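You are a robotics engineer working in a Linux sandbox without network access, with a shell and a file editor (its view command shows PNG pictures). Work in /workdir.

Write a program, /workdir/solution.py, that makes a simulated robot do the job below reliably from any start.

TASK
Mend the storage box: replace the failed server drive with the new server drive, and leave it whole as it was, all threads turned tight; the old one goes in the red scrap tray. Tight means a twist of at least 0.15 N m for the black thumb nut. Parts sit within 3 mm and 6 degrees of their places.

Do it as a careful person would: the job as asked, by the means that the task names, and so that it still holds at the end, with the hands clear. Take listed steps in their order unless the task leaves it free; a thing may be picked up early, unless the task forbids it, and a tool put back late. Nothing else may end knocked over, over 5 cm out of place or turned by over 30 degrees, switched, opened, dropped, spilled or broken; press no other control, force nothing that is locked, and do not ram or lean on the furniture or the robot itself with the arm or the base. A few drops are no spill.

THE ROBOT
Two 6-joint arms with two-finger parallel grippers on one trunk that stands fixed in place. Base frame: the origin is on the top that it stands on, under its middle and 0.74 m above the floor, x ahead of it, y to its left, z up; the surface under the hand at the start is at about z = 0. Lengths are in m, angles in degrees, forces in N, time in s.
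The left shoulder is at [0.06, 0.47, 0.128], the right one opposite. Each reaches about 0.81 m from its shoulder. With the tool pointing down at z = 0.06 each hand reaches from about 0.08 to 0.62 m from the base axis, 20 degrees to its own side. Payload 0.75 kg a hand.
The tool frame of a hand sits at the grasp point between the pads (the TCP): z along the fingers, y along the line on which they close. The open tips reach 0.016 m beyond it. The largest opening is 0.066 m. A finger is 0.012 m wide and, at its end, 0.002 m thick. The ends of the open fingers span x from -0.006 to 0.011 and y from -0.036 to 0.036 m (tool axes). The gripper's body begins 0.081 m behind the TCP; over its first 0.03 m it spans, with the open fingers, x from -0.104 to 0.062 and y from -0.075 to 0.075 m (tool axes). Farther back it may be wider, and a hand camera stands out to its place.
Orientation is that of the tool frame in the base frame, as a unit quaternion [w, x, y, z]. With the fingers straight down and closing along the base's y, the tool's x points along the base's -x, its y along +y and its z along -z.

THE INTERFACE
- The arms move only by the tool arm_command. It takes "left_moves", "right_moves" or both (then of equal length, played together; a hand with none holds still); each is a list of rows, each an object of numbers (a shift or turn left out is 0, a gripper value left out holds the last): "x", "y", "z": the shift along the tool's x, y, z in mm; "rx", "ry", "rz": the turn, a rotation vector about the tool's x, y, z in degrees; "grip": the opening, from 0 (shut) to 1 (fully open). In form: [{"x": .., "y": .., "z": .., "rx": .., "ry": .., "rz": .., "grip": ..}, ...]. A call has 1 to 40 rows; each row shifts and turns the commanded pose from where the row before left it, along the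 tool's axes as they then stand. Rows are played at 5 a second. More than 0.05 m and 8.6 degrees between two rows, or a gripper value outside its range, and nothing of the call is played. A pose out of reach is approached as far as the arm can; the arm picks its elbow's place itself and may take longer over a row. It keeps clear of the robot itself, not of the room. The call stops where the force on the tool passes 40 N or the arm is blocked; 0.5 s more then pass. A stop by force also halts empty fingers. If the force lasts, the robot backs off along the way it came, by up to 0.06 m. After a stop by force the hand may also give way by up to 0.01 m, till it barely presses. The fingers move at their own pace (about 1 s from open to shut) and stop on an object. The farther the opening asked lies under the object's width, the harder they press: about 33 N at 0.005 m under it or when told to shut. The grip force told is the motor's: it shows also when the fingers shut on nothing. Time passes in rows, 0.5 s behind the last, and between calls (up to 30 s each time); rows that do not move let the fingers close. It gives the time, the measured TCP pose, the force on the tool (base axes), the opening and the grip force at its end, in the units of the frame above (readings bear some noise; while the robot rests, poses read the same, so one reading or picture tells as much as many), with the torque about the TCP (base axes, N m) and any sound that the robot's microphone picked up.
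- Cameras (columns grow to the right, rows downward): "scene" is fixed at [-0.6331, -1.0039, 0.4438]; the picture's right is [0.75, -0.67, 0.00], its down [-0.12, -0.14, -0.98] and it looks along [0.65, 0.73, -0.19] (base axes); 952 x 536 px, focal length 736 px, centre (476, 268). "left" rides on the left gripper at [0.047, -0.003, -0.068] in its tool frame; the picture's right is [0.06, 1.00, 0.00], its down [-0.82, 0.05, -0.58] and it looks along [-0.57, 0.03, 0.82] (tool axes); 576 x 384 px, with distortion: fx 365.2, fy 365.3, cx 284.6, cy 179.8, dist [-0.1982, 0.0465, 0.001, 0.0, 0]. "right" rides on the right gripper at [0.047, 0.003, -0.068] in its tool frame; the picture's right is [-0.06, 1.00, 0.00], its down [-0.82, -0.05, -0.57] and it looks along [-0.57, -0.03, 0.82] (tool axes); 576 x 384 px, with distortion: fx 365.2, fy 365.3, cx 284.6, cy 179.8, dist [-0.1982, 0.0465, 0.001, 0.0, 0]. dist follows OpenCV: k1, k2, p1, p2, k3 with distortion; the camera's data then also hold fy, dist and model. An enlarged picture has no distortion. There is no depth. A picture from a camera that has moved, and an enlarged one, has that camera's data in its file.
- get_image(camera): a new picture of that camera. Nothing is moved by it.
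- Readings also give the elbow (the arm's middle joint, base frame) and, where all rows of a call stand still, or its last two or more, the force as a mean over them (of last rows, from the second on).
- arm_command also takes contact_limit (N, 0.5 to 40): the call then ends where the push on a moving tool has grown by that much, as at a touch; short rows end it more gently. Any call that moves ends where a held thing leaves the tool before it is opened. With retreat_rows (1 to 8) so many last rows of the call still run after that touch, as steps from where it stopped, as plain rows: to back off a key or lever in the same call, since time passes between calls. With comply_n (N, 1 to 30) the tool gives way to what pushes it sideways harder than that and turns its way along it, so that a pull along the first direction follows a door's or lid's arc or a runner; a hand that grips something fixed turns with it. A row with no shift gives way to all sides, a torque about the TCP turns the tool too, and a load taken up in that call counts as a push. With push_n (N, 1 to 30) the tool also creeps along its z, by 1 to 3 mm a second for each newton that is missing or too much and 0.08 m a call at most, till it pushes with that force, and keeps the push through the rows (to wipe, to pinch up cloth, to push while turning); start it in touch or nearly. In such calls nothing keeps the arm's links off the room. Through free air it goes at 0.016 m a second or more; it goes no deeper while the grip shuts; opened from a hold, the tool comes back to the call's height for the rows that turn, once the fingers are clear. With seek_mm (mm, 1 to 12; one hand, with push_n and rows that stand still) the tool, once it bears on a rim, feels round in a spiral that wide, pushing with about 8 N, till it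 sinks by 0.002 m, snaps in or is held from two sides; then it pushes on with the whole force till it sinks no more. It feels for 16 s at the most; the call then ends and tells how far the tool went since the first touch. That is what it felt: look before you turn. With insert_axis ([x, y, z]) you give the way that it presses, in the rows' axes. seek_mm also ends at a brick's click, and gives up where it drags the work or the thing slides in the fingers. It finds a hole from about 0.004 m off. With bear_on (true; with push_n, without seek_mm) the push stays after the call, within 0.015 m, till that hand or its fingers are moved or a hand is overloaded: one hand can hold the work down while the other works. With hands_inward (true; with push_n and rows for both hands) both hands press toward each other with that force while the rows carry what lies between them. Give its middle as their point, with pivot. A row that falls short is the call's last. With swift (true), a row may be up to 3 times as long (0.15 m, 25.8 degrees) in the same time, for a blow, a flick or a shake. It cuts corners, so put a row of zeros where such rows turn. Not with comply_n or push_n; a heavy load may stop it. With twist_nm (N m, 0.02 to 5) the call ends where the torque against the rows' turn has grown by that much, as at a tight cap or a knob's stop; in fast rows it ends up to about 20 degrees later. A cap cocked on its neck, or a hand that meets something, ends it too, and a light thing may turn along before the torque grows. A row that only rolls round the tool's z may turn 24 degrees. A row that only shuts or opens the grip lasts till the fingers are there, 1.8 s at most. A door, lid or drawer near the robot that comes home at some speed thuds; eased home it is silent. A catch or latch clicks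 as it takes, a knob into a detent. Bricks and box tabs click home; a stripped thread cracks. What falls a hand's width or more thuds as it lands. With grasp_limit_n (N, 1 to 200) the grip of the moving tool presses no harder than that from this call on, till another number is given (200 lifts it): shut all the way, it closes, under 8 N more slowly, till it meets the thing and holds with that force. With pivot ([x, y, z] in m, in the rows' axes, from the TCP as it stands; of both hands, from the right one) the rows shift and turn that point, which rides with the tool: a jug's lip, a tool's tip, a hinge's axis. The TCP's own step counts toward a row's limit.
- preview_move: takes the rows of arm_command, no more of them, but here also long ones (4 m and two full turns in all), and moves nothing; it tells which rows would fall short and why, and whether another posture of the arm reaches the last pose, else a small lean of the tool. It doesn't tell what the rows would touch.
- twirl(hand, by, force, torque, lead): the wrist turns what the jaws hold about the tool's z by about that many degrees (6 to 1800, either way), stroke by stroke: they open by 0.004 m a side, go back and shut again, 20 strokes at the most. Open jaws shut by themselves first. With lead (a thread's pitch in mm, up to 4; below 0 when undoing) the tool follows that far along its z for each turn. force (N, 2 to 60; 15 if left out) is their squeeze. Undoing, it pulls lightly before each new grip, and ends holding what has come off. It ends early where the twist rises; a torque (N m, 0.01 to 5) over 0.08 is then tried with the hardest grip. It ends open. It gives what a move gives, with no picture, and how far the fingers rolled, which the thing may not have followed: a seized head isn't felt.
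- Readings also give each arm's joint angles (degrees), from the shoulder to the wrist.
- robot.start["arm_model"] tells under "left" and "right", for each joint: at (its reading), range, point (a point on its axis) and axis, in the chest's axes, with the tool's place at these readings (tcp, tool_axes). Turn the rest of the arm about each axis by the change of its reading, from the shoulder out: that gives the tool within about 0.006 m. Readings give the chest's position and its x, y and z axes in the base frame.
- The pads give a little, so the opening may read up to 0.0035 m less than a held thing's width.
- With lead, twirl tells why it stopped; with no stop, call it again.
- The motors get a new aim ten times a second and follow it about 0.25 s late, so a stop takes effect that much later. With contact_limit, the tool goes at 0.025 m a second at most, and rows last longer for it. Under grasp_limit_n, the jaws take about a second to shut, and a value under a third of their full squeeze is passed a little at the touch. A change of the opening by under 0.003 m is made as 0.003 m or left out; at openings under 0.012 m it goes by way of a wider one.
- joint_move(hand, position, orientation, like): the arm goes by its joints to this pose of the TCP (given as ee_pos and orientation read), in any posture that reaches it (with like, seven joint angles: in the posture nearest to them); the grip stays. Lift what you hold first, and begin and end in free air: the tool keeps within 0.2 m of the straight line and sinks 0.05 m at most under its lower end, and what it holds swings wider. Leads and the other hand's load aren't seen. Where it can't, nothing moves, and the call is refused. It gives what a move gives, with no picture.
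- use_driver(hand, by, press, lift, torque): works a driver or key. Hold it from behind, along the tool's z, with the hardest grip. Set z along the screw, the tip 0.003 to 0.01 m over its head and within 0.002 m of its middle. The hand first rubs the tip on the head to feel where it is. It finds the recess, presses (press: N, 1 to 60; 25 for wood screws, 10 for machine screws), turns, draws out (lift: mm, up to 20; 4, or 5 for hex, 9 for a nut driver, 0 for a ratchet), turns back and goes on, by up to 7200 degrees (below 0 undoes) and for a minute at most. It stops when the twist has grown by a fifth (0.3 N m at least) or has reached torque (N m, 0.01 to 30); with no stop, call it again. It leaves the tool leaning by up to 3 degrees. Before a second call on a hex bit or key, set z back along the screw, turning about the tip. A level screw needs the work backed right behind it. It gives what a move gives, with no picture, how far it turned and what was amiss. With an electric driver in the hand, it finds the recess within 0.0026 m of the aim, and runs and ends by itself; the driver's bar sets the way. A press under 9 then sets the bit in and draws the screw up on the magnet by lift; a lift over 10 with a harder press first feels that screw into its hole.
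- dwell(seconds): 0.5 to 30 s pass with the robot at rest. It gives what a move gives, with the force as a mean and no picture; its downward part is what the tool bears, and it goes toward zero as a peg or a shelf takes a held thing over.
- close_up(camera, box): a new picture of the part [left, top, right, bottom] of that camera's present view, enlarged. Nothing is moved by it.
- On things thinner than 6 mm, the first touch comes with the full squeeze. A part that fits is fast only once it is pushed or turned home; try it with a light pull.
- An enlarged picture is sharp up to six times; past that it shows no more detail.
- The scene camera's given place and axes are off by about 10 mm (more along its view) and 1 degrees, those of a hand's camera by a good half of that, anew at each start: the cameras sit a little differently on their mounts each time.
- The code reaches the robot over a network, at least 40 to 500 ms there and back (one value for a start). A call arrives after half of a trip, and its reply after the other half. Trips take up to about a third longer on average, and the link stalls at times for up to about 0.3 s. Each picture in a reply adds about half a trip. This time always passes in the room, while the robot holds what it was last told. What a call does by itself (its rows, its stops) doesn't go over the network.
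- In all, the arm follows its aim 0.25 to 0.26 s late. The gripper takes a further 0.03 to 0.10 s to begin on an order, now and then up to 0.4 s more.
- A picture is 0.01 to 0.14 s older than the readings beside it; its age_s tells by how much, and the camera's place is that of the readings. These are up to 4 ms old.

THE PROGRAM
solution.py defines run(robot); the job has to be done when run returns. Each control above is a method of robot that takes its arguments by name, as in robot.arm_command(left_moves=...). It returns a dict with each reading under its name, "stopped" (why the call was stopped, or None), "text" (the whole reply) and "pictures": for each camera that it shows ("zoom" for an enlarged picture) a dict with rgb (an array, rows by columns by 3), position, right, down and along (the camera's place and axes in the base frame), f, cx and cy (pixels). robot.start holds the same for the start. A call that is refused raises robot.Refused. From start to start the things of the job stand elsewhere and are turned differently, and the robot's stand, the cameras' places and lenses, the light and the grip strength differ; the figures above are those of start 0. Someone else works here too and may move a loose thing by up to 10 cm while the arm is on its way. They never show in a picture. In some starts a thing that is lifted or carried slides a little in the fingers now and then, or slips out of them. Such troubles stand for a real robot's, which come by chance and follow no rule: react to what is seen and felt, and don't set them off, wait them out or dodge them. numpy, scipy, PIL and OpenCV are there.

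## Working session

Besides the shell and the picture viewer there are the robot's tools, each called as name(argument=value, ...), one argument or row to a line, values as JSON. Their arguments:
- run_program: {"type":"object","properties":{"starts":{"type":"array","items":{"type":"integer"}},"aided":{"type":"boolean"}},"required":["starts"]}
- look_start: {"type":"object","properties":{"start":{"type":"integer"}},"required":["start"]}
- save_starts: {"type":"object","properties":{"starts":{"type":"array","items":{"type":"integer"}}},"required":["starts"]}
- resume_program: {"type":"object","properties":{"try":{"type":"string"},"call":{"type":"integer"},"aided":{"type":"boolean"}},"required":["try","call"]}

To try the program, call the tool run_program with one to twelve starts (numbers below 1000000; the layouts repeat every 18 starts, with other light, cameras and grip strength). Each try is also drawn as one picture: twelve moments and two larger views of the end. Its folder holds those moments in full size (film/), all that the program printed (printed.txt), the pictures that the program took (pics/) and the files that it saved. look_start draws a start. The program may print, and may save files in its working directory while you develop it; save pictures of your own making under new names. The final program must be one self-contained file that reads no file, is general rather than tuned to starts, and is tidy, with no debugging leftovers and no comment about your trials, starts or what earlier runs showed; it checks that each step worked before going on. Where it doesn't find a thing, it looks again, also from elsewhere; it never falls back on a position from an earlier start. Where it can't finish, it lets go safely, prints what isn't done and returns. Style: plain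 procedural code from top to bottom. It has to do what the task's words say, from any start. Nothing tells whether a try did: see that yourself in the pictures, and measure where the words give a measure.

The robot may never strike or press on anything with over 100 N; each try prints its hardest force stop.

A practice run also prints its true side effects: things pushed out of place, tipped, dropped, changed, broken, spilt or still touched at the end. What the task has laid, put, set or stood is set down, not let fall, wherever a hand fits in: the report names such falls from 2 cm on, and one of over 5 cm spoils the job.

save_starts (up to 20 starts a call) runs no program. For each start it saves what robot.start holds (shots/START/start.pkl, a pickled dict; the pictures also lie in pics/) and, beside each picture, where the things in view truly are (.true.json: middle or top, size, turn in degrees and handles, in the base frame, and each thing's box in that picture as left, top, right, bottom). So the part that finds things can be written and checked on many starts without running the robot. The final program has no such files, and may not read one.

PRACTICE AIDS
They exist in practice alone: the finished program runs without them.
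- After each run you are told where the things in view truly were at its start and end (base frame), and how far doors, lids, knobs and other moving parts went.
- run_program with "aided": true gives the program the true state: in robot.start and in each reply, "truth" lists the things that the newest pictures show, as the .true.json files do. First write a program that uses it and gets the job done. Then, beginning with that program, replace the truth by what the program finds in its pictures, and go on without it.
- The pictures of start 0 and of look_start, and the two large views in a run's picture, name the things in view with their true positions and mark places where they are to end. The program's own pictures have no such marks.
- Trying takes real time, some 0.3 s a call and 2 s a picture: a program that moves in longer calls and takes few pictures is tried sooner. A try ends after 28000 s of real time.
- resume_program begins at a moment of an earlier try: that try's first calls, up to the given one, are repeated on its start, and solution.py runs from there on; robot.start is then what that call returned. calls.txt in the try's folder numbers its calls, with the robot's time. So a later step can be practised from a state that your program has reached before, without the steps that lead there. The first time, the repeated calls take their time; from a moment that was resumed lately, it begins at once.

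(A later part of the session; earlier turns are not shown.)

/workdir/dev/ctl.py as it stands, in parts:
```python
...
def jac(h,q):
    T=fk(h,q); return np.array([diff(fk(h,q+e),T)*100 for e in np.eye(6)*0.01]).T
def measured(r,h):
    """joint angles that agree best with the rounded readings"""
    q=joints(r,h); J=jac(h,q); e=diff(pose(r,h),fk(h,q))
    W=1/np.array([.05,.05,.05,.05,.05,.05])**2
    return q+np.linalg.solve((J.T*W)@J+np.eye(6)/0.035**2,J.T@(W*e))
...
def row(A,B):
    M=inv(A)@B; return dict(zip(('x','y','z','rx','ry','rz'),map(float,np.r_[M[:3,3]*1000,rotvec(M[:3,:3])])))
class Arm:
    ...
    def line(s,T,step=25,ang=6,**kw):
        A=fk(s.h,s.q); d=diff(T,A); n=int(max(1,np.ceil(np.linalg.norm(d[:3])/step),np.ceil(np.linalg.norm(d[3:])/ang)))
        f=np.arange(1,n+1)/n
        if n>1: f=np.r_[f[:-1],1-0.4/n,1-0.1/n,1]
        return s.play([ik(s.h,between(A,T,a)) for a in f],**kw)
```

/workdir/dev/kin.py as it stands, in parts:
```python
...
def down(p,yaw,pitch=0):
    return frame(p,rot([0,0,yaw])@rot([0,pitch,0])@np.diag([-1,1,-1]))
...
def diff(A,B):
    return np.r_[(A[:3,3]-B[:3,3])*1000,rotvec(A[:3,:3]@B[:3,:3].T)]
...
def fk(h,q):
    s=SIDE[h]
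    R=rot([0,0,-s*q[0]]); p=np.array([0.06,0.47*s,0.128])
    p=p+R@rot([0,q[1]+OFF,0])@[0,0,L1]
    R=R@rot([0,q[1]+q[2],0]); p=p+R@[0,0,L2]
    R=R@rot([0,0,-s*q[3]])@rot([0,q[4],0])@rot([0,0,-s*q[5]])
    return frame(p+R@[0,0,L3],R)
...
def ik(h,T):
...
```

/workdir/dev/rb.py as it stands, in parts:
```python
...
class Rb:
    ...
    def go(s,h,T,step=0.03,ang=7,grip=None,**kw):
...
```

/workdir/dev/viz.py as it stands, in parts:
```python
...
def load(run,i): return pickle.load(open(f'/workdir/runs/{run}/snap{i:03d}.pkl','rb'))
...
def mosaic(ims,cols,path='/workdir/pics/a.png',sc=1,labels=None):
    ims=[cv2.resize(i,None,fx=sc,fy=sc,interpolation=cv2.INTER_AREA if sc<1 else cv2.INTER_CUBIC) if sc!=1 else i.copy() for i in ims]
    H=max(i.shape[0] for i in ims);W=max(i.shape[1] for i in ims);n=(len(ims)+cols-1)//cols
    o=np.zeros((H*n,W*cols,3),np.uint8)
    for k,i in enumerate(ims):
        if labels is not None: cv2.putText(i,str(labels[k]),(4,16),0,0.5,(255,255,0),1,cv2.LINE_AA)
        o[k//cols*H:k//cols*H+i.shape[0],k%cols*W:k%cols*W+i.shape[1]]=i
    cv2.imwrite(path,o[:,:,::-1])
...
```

run_program(
  starts=[1],
)

```text
start 1: the program ran to its end; ended at 67 s after 37 calls; force stops 0; side effects: none; picture: runs/009_start1/film.png
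truly, at the start (base frame, m): storage box chassis middle [0.199, -0.046, 0.079], turned -81.0 degrees; storage box hood middle [0.199, -0.046, 0.125], turned -81.0 degrees; new server drive middle [0.158, -0.245, 0.054], turned -90.0 degrees; black thumb nut middle [0.185, 0.043, 0.158], turned -81.0 degrees; black thumb nut middle [0.212, -0.135, 0.158], turned -81.0 degrees; red scrap tray middle [0.193, 0.245, 0.018], turned -90.0 degrees; leaflet middle [0.51, -0.297, 0.133], turned -104.0 degrees
truly, at the end (base frame, m): storage box chassis middle [0.199, -0.046, 0.079], turned -81.0 degrees; storage box hood middle [0.199, -0.046, 0.125], turned -81.0 degrees; new server drive middle [0.158, -0.245, 0.054], turned -90.0 degrees; black thumb nut middle [0.185, 0.043, 0.158], turned -81.0 degrees; black thumb nut middle [0.212, -0.135, 0.158], turned -81.0 degrees; leaflet middle [0.51, -0.297, 0.133], turned -104.0 degrees; red scrap tray middle [0.193, 0.245, 0.018], turned -90.0 degrees
16 0.06 0.27] [-1.8, -6.2, -3.6]
[ 0.43  1.65 -2.39 -0.02  0.12 -0.1 ] [ 1  1  0  1 -1 -1] [ 0.03 -0.41  0.19 -0.1   0.16 -0.08] [0.28 0.65 0.37 0.16 0.05 0.28] [0.1, -0.5, -1.2]
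[ 0.72  1.24 -1.    0.05 -0.01 -0.11] [ 1 -1  1 -1  1 -1] [ 0.04 -0.27  0.24 -0.01  0.08 -0.07] [0.28 0.7  0.4  0.16 0.06 0.28] [1.5, 4.2, 0.1]
[-1.09  0.13  2.48  0.23 -0.17  0.22] [ 1 -1  1  0  1 -1] [-0.17  0.22  0.13  0.09 -0.07  0.06] [0.28 0.68 0.4  0.16 0.06 0.28] [-0.1, 0.9, -0.1]
[-0.19  0.54  0.59  0.39 -0.17  0.1 ] [-1  1  1  1 -1  1] [-0.06  0.24 -0.26  0.04  0.45  0.05] [0.29 0.72 0.39 0.16 0.05 0.28] [1.9, 5.9, 2.0]
[-0.09 -0.98 -0.51 -0.24  0.1   0.01] [-1  1 -1  1  1  1] [ 0.04  0.03 -0.14 -0.02 -0.14  0.04] [0.28 0.72 0.42 0.16 0.05 0.29] [-1.4, 0.7, 0.3]

[ 0.04  0.61  1.01  1.12  0.16 -0.13] [-1 -1  1  1 -1 -1] [ 0.59  0.29 -0.1  -1.02  0.32  0.58] [0.28 0.71 0.41 0.15 0.05 0.28] [3.0, 2.3, 1.0]
[ 0.42 -0.8  -1.17 -0.11  0.21 -0.19] [ 1  1 -1 -1  1  1] [ 0.2  -0.16 -0.07 -0.03 -0.01  0.01] [0.37 0.64 0.45 0.16 0.05 0.29] [-0.3, -0.9, 0.5]
[-0.97  0.1   0.69 -0.09 -0.13  0.25] [ 1 -1 -1 -1  0  0] [-0.23  0.19 -0.05  0.15 -0.08  0.  ] [0.33 0.59 0.46 0.13 0.05 0.29] [0.5, 0.6, 1.1]
[-0.67  0.12  0.5  -0.06 -0.19  0.23] [-1  1 -1  1 -1  0] [-0.2   0.18 -0.08  0.16  0.02  0.01] [0.38 0.63 0.47 0.18 0.05 0.29] [1.4, 1.8, 0.8]
[-0.17 -0.89 -1.37 -0.04  0.46 -0.19] [-1  1 -1  1  1  0] [ 0.28 -0.16 -0.1  -0.24 -0.13  0.12] [0.34 0.61 0.47 0.15 0.05 0.29] [1.2, 1.2, 1.7]
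[ 0.24 -1.49  1.3   0.25 -0.31 -0.08] [ 1 -1 -1 -1 -1  1] [ 0.28  0.41 -0.16 -0.02  0.14  0.2 ] [0.39 0.54 0.48 0.15 0.05 0.31] [2.3, 1.3, 2.6]

[-2.06  1.53 -1.44 -0.22  0.33  0.26] [ 1  1  1 -1 -1  1] [-0.47 -0.3   0.02 -0.01 -0.12 -0.2 ] [0.39 0.53 0.48 0.15 0.05 0.31] [-1.4, -0.3, 0.0]
[ 0.63 -0.56  2.26  0.01 -0.29 -0.01] [-1 -1  0  0 -1 -1] [ 0.05  0.41  0.03  0.21 -0.21 -0.1 ] [0.36 0.35 0.48 0.15 0.05 0.35] [-0.3, 0.9, 0.9]
[ 1.03  0.21 -0.12  0.08 -0.31 -0.  ] [ 1  1  1  1 -1 -1] [ 0.   -0.   -0.03  0.15  0.33 -0.1 ] [0.37 0.35 0.48 0.22 0.05 0.37] [-0.3, 0.3, -0.6]
[ 0.61  0.02  0.29 -0.03 -0.07 -0.04] [ 0  0 -1  1  1 -1] [ 0.02 -0.02  0.1   0.08 -0.04 -0.08] [0.37 0.35 0.43 0.23 0.05 0.37] [-0.5, 0.1, 0.0]
[-0.38 -0.97 -0.62 -0.16  0.04 -0.03] [ 1  0  1  1 -1 -1] [ 0.04 -0.02 -0.13  0.14  0.03 -0.08] [0.37 0.35 0.4  0.24 0.05 0.38] [-0.1, 0.4, -0.4]
[-0.18 -0.28 -0.51  0.02 -0.01  0.16] [ 1  0 -1  1  1 -1] [ 0.03 -0.01 -0.12 -0.01  0.15  0.2 ] [0.37 0.35 0.43 0.24 0.08 0.37] [0.2, 1.4, -0.5]
```

```bash
cd /workdir; cat > solution.py <<'EOF'
import sys; sys.path.insert(0,'/workdir/dev')
from rb import *
from ctl import *
def run(robot):
    b=Rb(robot); log=[]
    b.go('left',down([0.28,0.42,0.32],0))
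    h='right'
    b.go(h,down([0.22,-0.3,0.25],60)); b.go(h,down([0.2,-0.06,0.22],60))
    q0=ik(h,b.cmd[h])
    def do(seq,tag):
        T=[b.cmd[h]]+[fk(h,q0+a) for a in seq]
        r=robot.arm_command(right_moves=[row(a,c) for a,c in zip(T[:-1],T[1:])]); b.cmd[h]=T[-1]
        q=measured(r,h); log.append((tag,q0+seq[-1],q,np.r_[r[h+'_contact_force'],r[h+'_torque']],r['time']))
    one=np.ones(6)
    for a in np.r_[np.arange(0,1.5,0.1),np.arange(1.5,-1.5,-0.1),np.arange(-1.5,0.51,0.1)]: do([a*one],'ramp')
    for i in range(5): do([0.5*one],'hold')
    rng=np.random.default_rng(0)
    for i in range(10):
        c=rng.uniform(-1,1,6)
        do([c+one*a for a in (.9,.9,-.8,-.8,.7,.7,-.6,-.6,.5,.5,-.4,-.4,.3,.3,-.2,-.2,0)],'dither2')
    for i in range(10):
        c=rng.uniform(-1,1,6)
        do([c+one*a for a in np.linspace(1.2,0,20)*(-1)**np.arange(20)],'dither1')
    for i in range(20): do([rng.uniform(-1.5,1.5,6)],'step')
    pickle.dump(log,open('log.pkl','wb'))
EOF
```

```text
(no output)
```

run_program(
  starts=[1],
)

```text
start 1: the program ran to its end; ended at 178 s after 114 calls; force stops 0; side effects: none; picture: runs/010_start1/film.png
truly, at the start (base frame, m): storage box chassis middle [0.199, -0.046, 0.079], turned -81.0 degrees; storage box hood middle [0.199, -0.046, 0.125], turned -81.0 degrees; new server drive middle [0.158, -0.245, 0.054], turned -90.0 degrees; black thumb nut middle [0.185, 0.043, 0.158], turned -81.0 degrees; black thumb nut middle [0.212, -0.135, 0.158], turned -81.0 degrees; red scrap tray middle [0.193, 0.245, 0.018], turned -90.0 degrees; leaflet middle [0.51, -0.297, 0.133], turned -104.0 degrees
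truly, at the end (base frame, m): storage box chassis middle [0.199, -0.046, 0.079], turned -81.0 degrees; storage box hood middle [0.199, -0.046, 0.125], turned -81.0 degrees; new server drive middle [0.158, -0.245, 0.054], turned -90.0 degrees; black thumb nut middle [0.185, 0.043, 0.158], turned -81.0 degrees; black thumb nut middle [0.212, -0.135, 0.158], turned -81.0 degrees; red scrap tray middle [0.193, 0.245, 0.018], turned -90.0 degrees; leaflet middle [0.51, -0.297, 0.133], turned -104.0 degrees
```

```bash
cd /workdir/dev; cat > plot.py <<'EOF'
import numpy as np, cv2
def plot(series,W=900,H=200,title=''):
    im=np.full((H,W,3),255,np.uint8); lo=min(np.min(s) for s in series); hi=max(np.max(s) for s in series)
    cols=[(0,0,255),(255,0,0),(0,150,0),(200,120,0)]
    y0=int(H-10-(0-lo)/(hi-lo)*(H-20)); cv2.line(im,(0,y0),(W,y0),(200,200,200))
    for s,c in zip(series,cols):
        p=np.c_[np.linspace(5,W-5,len(s)),H-10-(np.array(s)-lo)/(hi-lo)*(H-20)].astype(np.int32)
        cv2.polylines(im,[p],False,c,1,cv2.LINE_AA)
        for a in p: cv2.circle(im,tuple(map(int,a)),2,c,-1)
    cv2.putText(im,f'{title} {lo:.2f}..{hi:.2f}',(4,14),0,0.5,(0,0,0)); return im
EOF
python3 -c "
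from ctl import *; from viz import mosaic; from plot import plot
L=pickle.load(open('/workdir/runs/010_start1/log.pkl','rb'))
C=np.array([l[1] for l in L]);Q=np.array([l[2] for l in L]);c0=C[0]
tau=np.array([(jac('right',l[2])*np.array([1e-3*57.3]*3+[1]*3)[:,None]).T@l[3] for l in L])
ims=[]
for j in range(6):
    ims+= [plot([C[:,j]-c0[j],Q[:,j]-c0[j]],title=f'q{j}'),plot([C[:,j]-Q[:,j],-tau[:,j]/np.std(tau[:,j])*np.std(C[:,j]-Q[:,j])],title=f'lag, torque sd {np.std(tau[:,j]):.2f}')]
mosaic(ims,2)
"
```

```text
(no output)
```

View /workdir/pics/a.png

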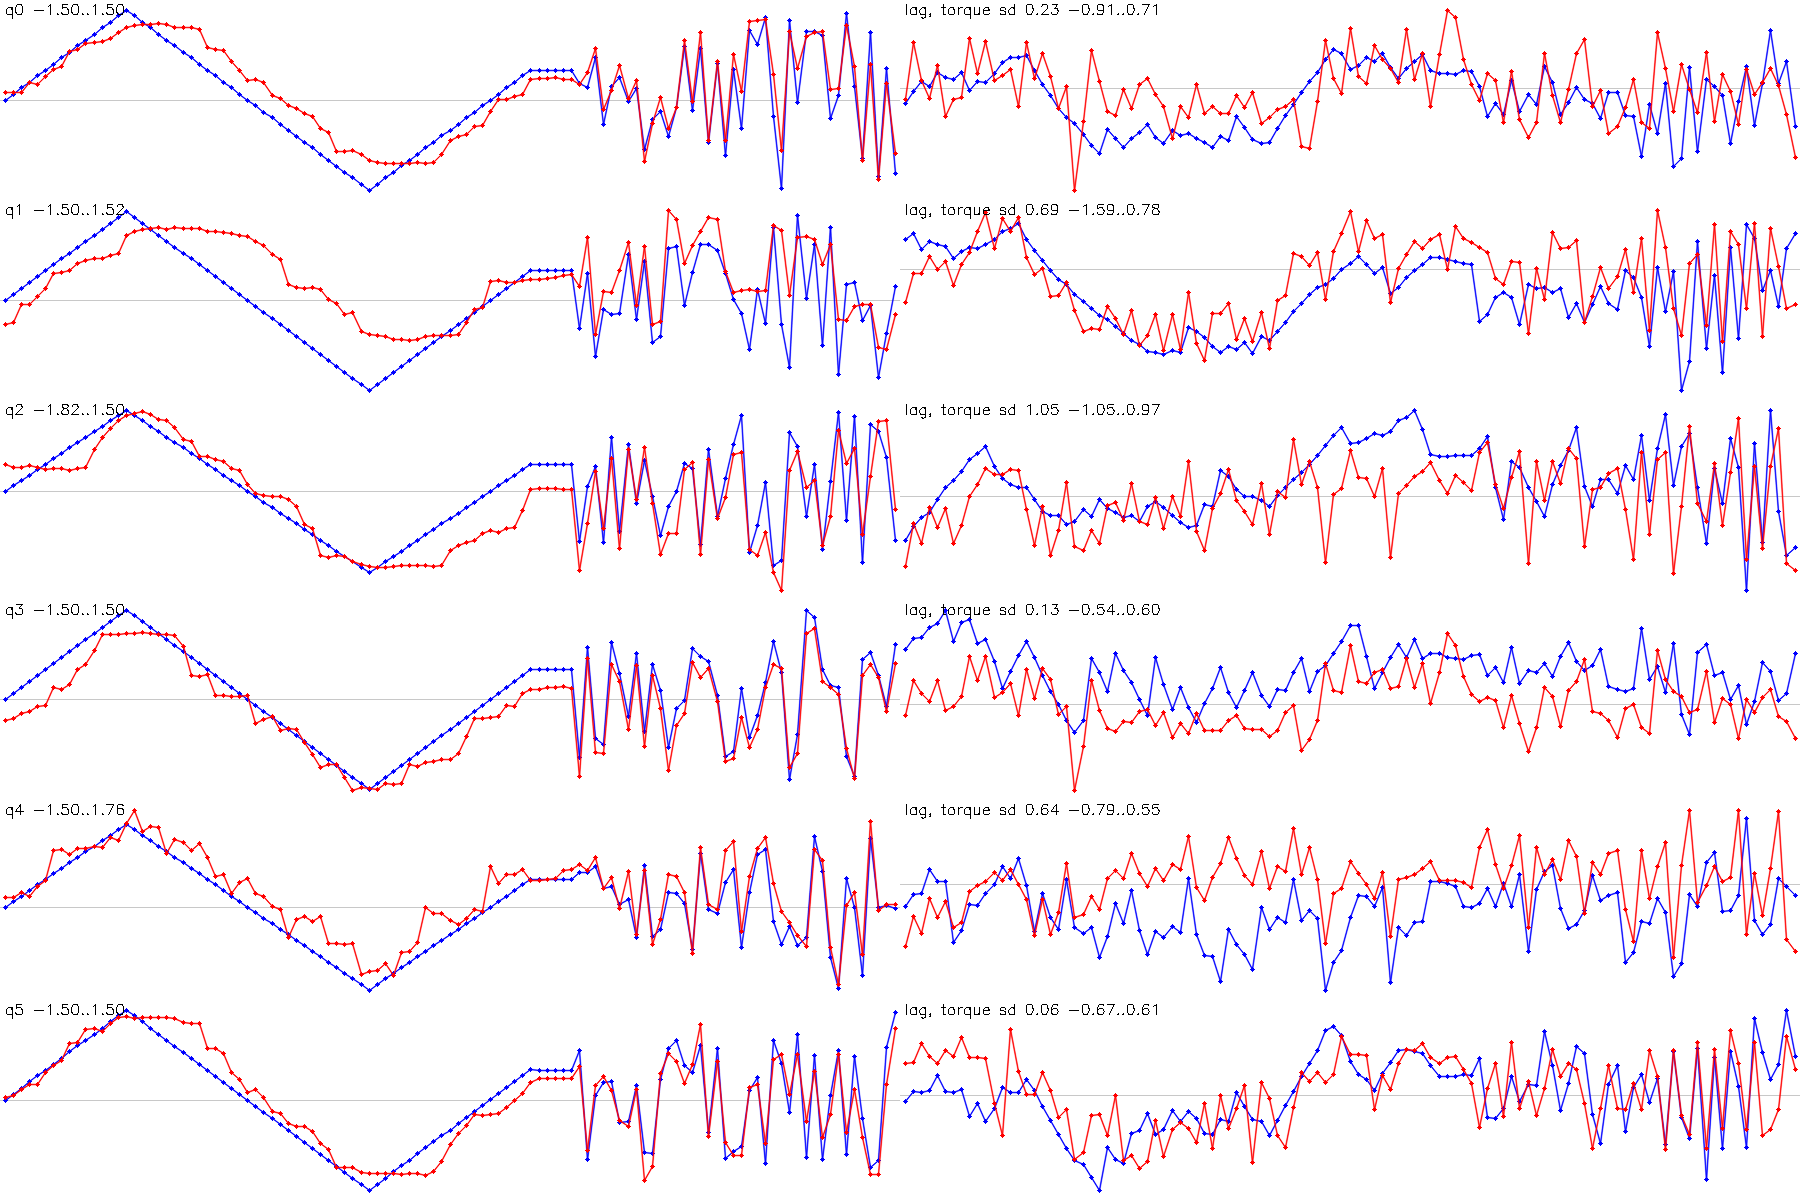

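```bash
cd /workdir/dev; python3 -c "
from ctl import *
L=pickle.load(open('/workdir/runs/010_start1/log.pkl','rb'))
h='right'
for tag in ('dither2','dither1','step'):
    E=np.array([diff(fk(h,l[2]),fk(h,l[1])) for l in L if l[0]==tag]); G=np.array([l[1]-l[2] for l in L if l[0]==tag]); print(tag,E.mean(0),E.std(0),G.std(0))
for a,b in list(zip(L[:-1],L[1:]))[22:48]: print(np.round(b[2]-a[2],2),np.round(diff(fk(h,b[2]),fk(h,b[1])),2), round(b[4]-a[4],1))
"
```

```text
dither2 [ 0.5509  0.7976 -2.1682 -0.3652 -0.1107  0.1332] [1.1934 1.3596 1.0519 0.1883 0.1005 0.0811] [0.1426 0.1837 0.2959 0.0704 0.1768 0.1874]
dither1 [-0.0934  0.6649 -1.5644 -0.41   -0.0907  0.1541] [1.0187 0.6216 2.0898 0.2105 0.1394 0.1517] [0.0973 0.2124 0.2389 0.1074 0.1927 0.218 ]
step [-0.4145  0.6644 -1.767  -0.3685 -0.0385  0.2167] [2.334  2.049  5.1984 0.742  0.2927 0.5211] [0.3317 0.6526 0.5666 0.1729 0.2594 0.3235]
[-0.   -0.   -0.02 -0.49 -0.15 -0.01] [-3.   -0.26 -4.95 -1.11  0.02 -0.07] 0.9
[-0.03 -0.01 -0.28 -0.01  0.12 -0.01] [-3.82 -0.01 -4.7  -1.21  0.15 -0.09] 0.9
[-0.31 -0.04 -0.    0.02 -0.25 -0.4 ] [-2.63 -0.06 -5.67 -1.17  0.28  0.01] 1.0
[-0.02 -0.01 -0.05 -0.34 -0.34 -0.01] [-2.16  0.67 -6.63 -1.14  0.02 -0.01] 0.8
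[-0.02 -0.01 -0.05  0.    0.05 -0.07] [-3.26  0.45 -7.59 -1.39  0.21  0.04] 0.9
[-0.19 -0.01 -0.13 -0.02 -0.35 -0.31] [-2.57  1.4  -8.15 -1.18  0.24  0.17] 0.9
[-0.15 -0.05 -0.02  0.    0.19 -0.12] [-2.89  0.28 -8.93 -1.55  0.48  0.14] 0.9
[-0.17 -0.   -0.27  0.    0.08 -0.22] [-2.71  0.33 -8.78 -1.61  0.62  0.2 ] 0.9
[ 0.02 -0.09 -0.16 -0.46 -0.27  0.05] [-2.09  1.02 -8.56 -1.52  0.2   0.15] 0.9
[-0.05 -0.07 -0.03  0.07 -0.05 -0.13] [-3.12  1.02 -9.18 -1.6   0.41  0.24] 0.9
[-0.22 -0.15 -0.02  0.05 -0.19 -0.24] [-2.8   0.89 -9.24 -1.5   0.54  0.27] 0.8
[-0.05 -0.08 -0.02 -0.23 -0.05 -0.02] [-2.82  0.51 -9.86 -1.69  0.47  0.23] 0.9
[-0.12 -0.42 -0.05  0.02 -0.5  -0.17] [-2.82  1.31 -7.74 -1.02  0.37  0.29] 0.9
[-0.05 -0.06 -0.12 -0.    0.32 -0.05] [-3.93  0.33 -7.96 -1.4   0.61  0.3 ] 0.9
[-0.07 -0.01 -0.34 -0.22  0.06  0.01] [-3.63  0.64 -7.37 -1.44  0.5   0.21] 0.9
[-0.05  0.01 -0.08 -0.19 -0.09 -0.09] [-3.64  0.78 -8.38 -1.6   0.46  0.24] 0.9
[-0.2  -0.02 -0.5  -0.23  0.09 -0.21] [-2.25  1.09 -6.9  -1.52  0.3   0.23] 0.9
[-0.07 -0.18 -0.03  0.06 -0.49 -0.09] [-2.64  2.34 -6.64 -1.09  0.31  0.27] 0.9
[-0.32 -0.06  0.04 -0.    0.01 -0.31] [-1.65  1.2  -7.76 -1.34  0.5   0.26] 0.9
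[ 0.   -0.19 -0.02 -0.21 -0.03 -0.  ] [-2.25  0.74 -7.49 -1.43  0.43  0.26] 0.9
[ 0.    0.05 -0.1  -0.22  0.01 -0.  ] [-2.66  0.79 -8.64 -1.71  0.41  0.25] 0.9
[-0.06 -0.33 -0.06  0.04 -0.56 -0.09] [-3.04  2.08 -7.08 -1.05  0.33  0.3 ] 0.9
[-0.11 -0.04 -0.04 -0.03  0.06 -0.  ] [-3.44  1.57 -7.93 -1.29  0.51  0.2 ] 0.9
[-0.02 -0.02 -0.02 -0.01  0.01 -0.01] [-2.05  1.49 -6.29 -1.02  0.28  0.17] 0.8
[-0.02 -0.02  0.    0.11  0.13 -0.  ] [-1.25  1.12 -4.86 -0.85  0.22  0.16] 0.9
[-0.   -0.04  0.01 -0.02 -0.22 -0.  ] [ 0.24  1.75 -3.21 -0.38 -0.08  0.16] 0.9
```

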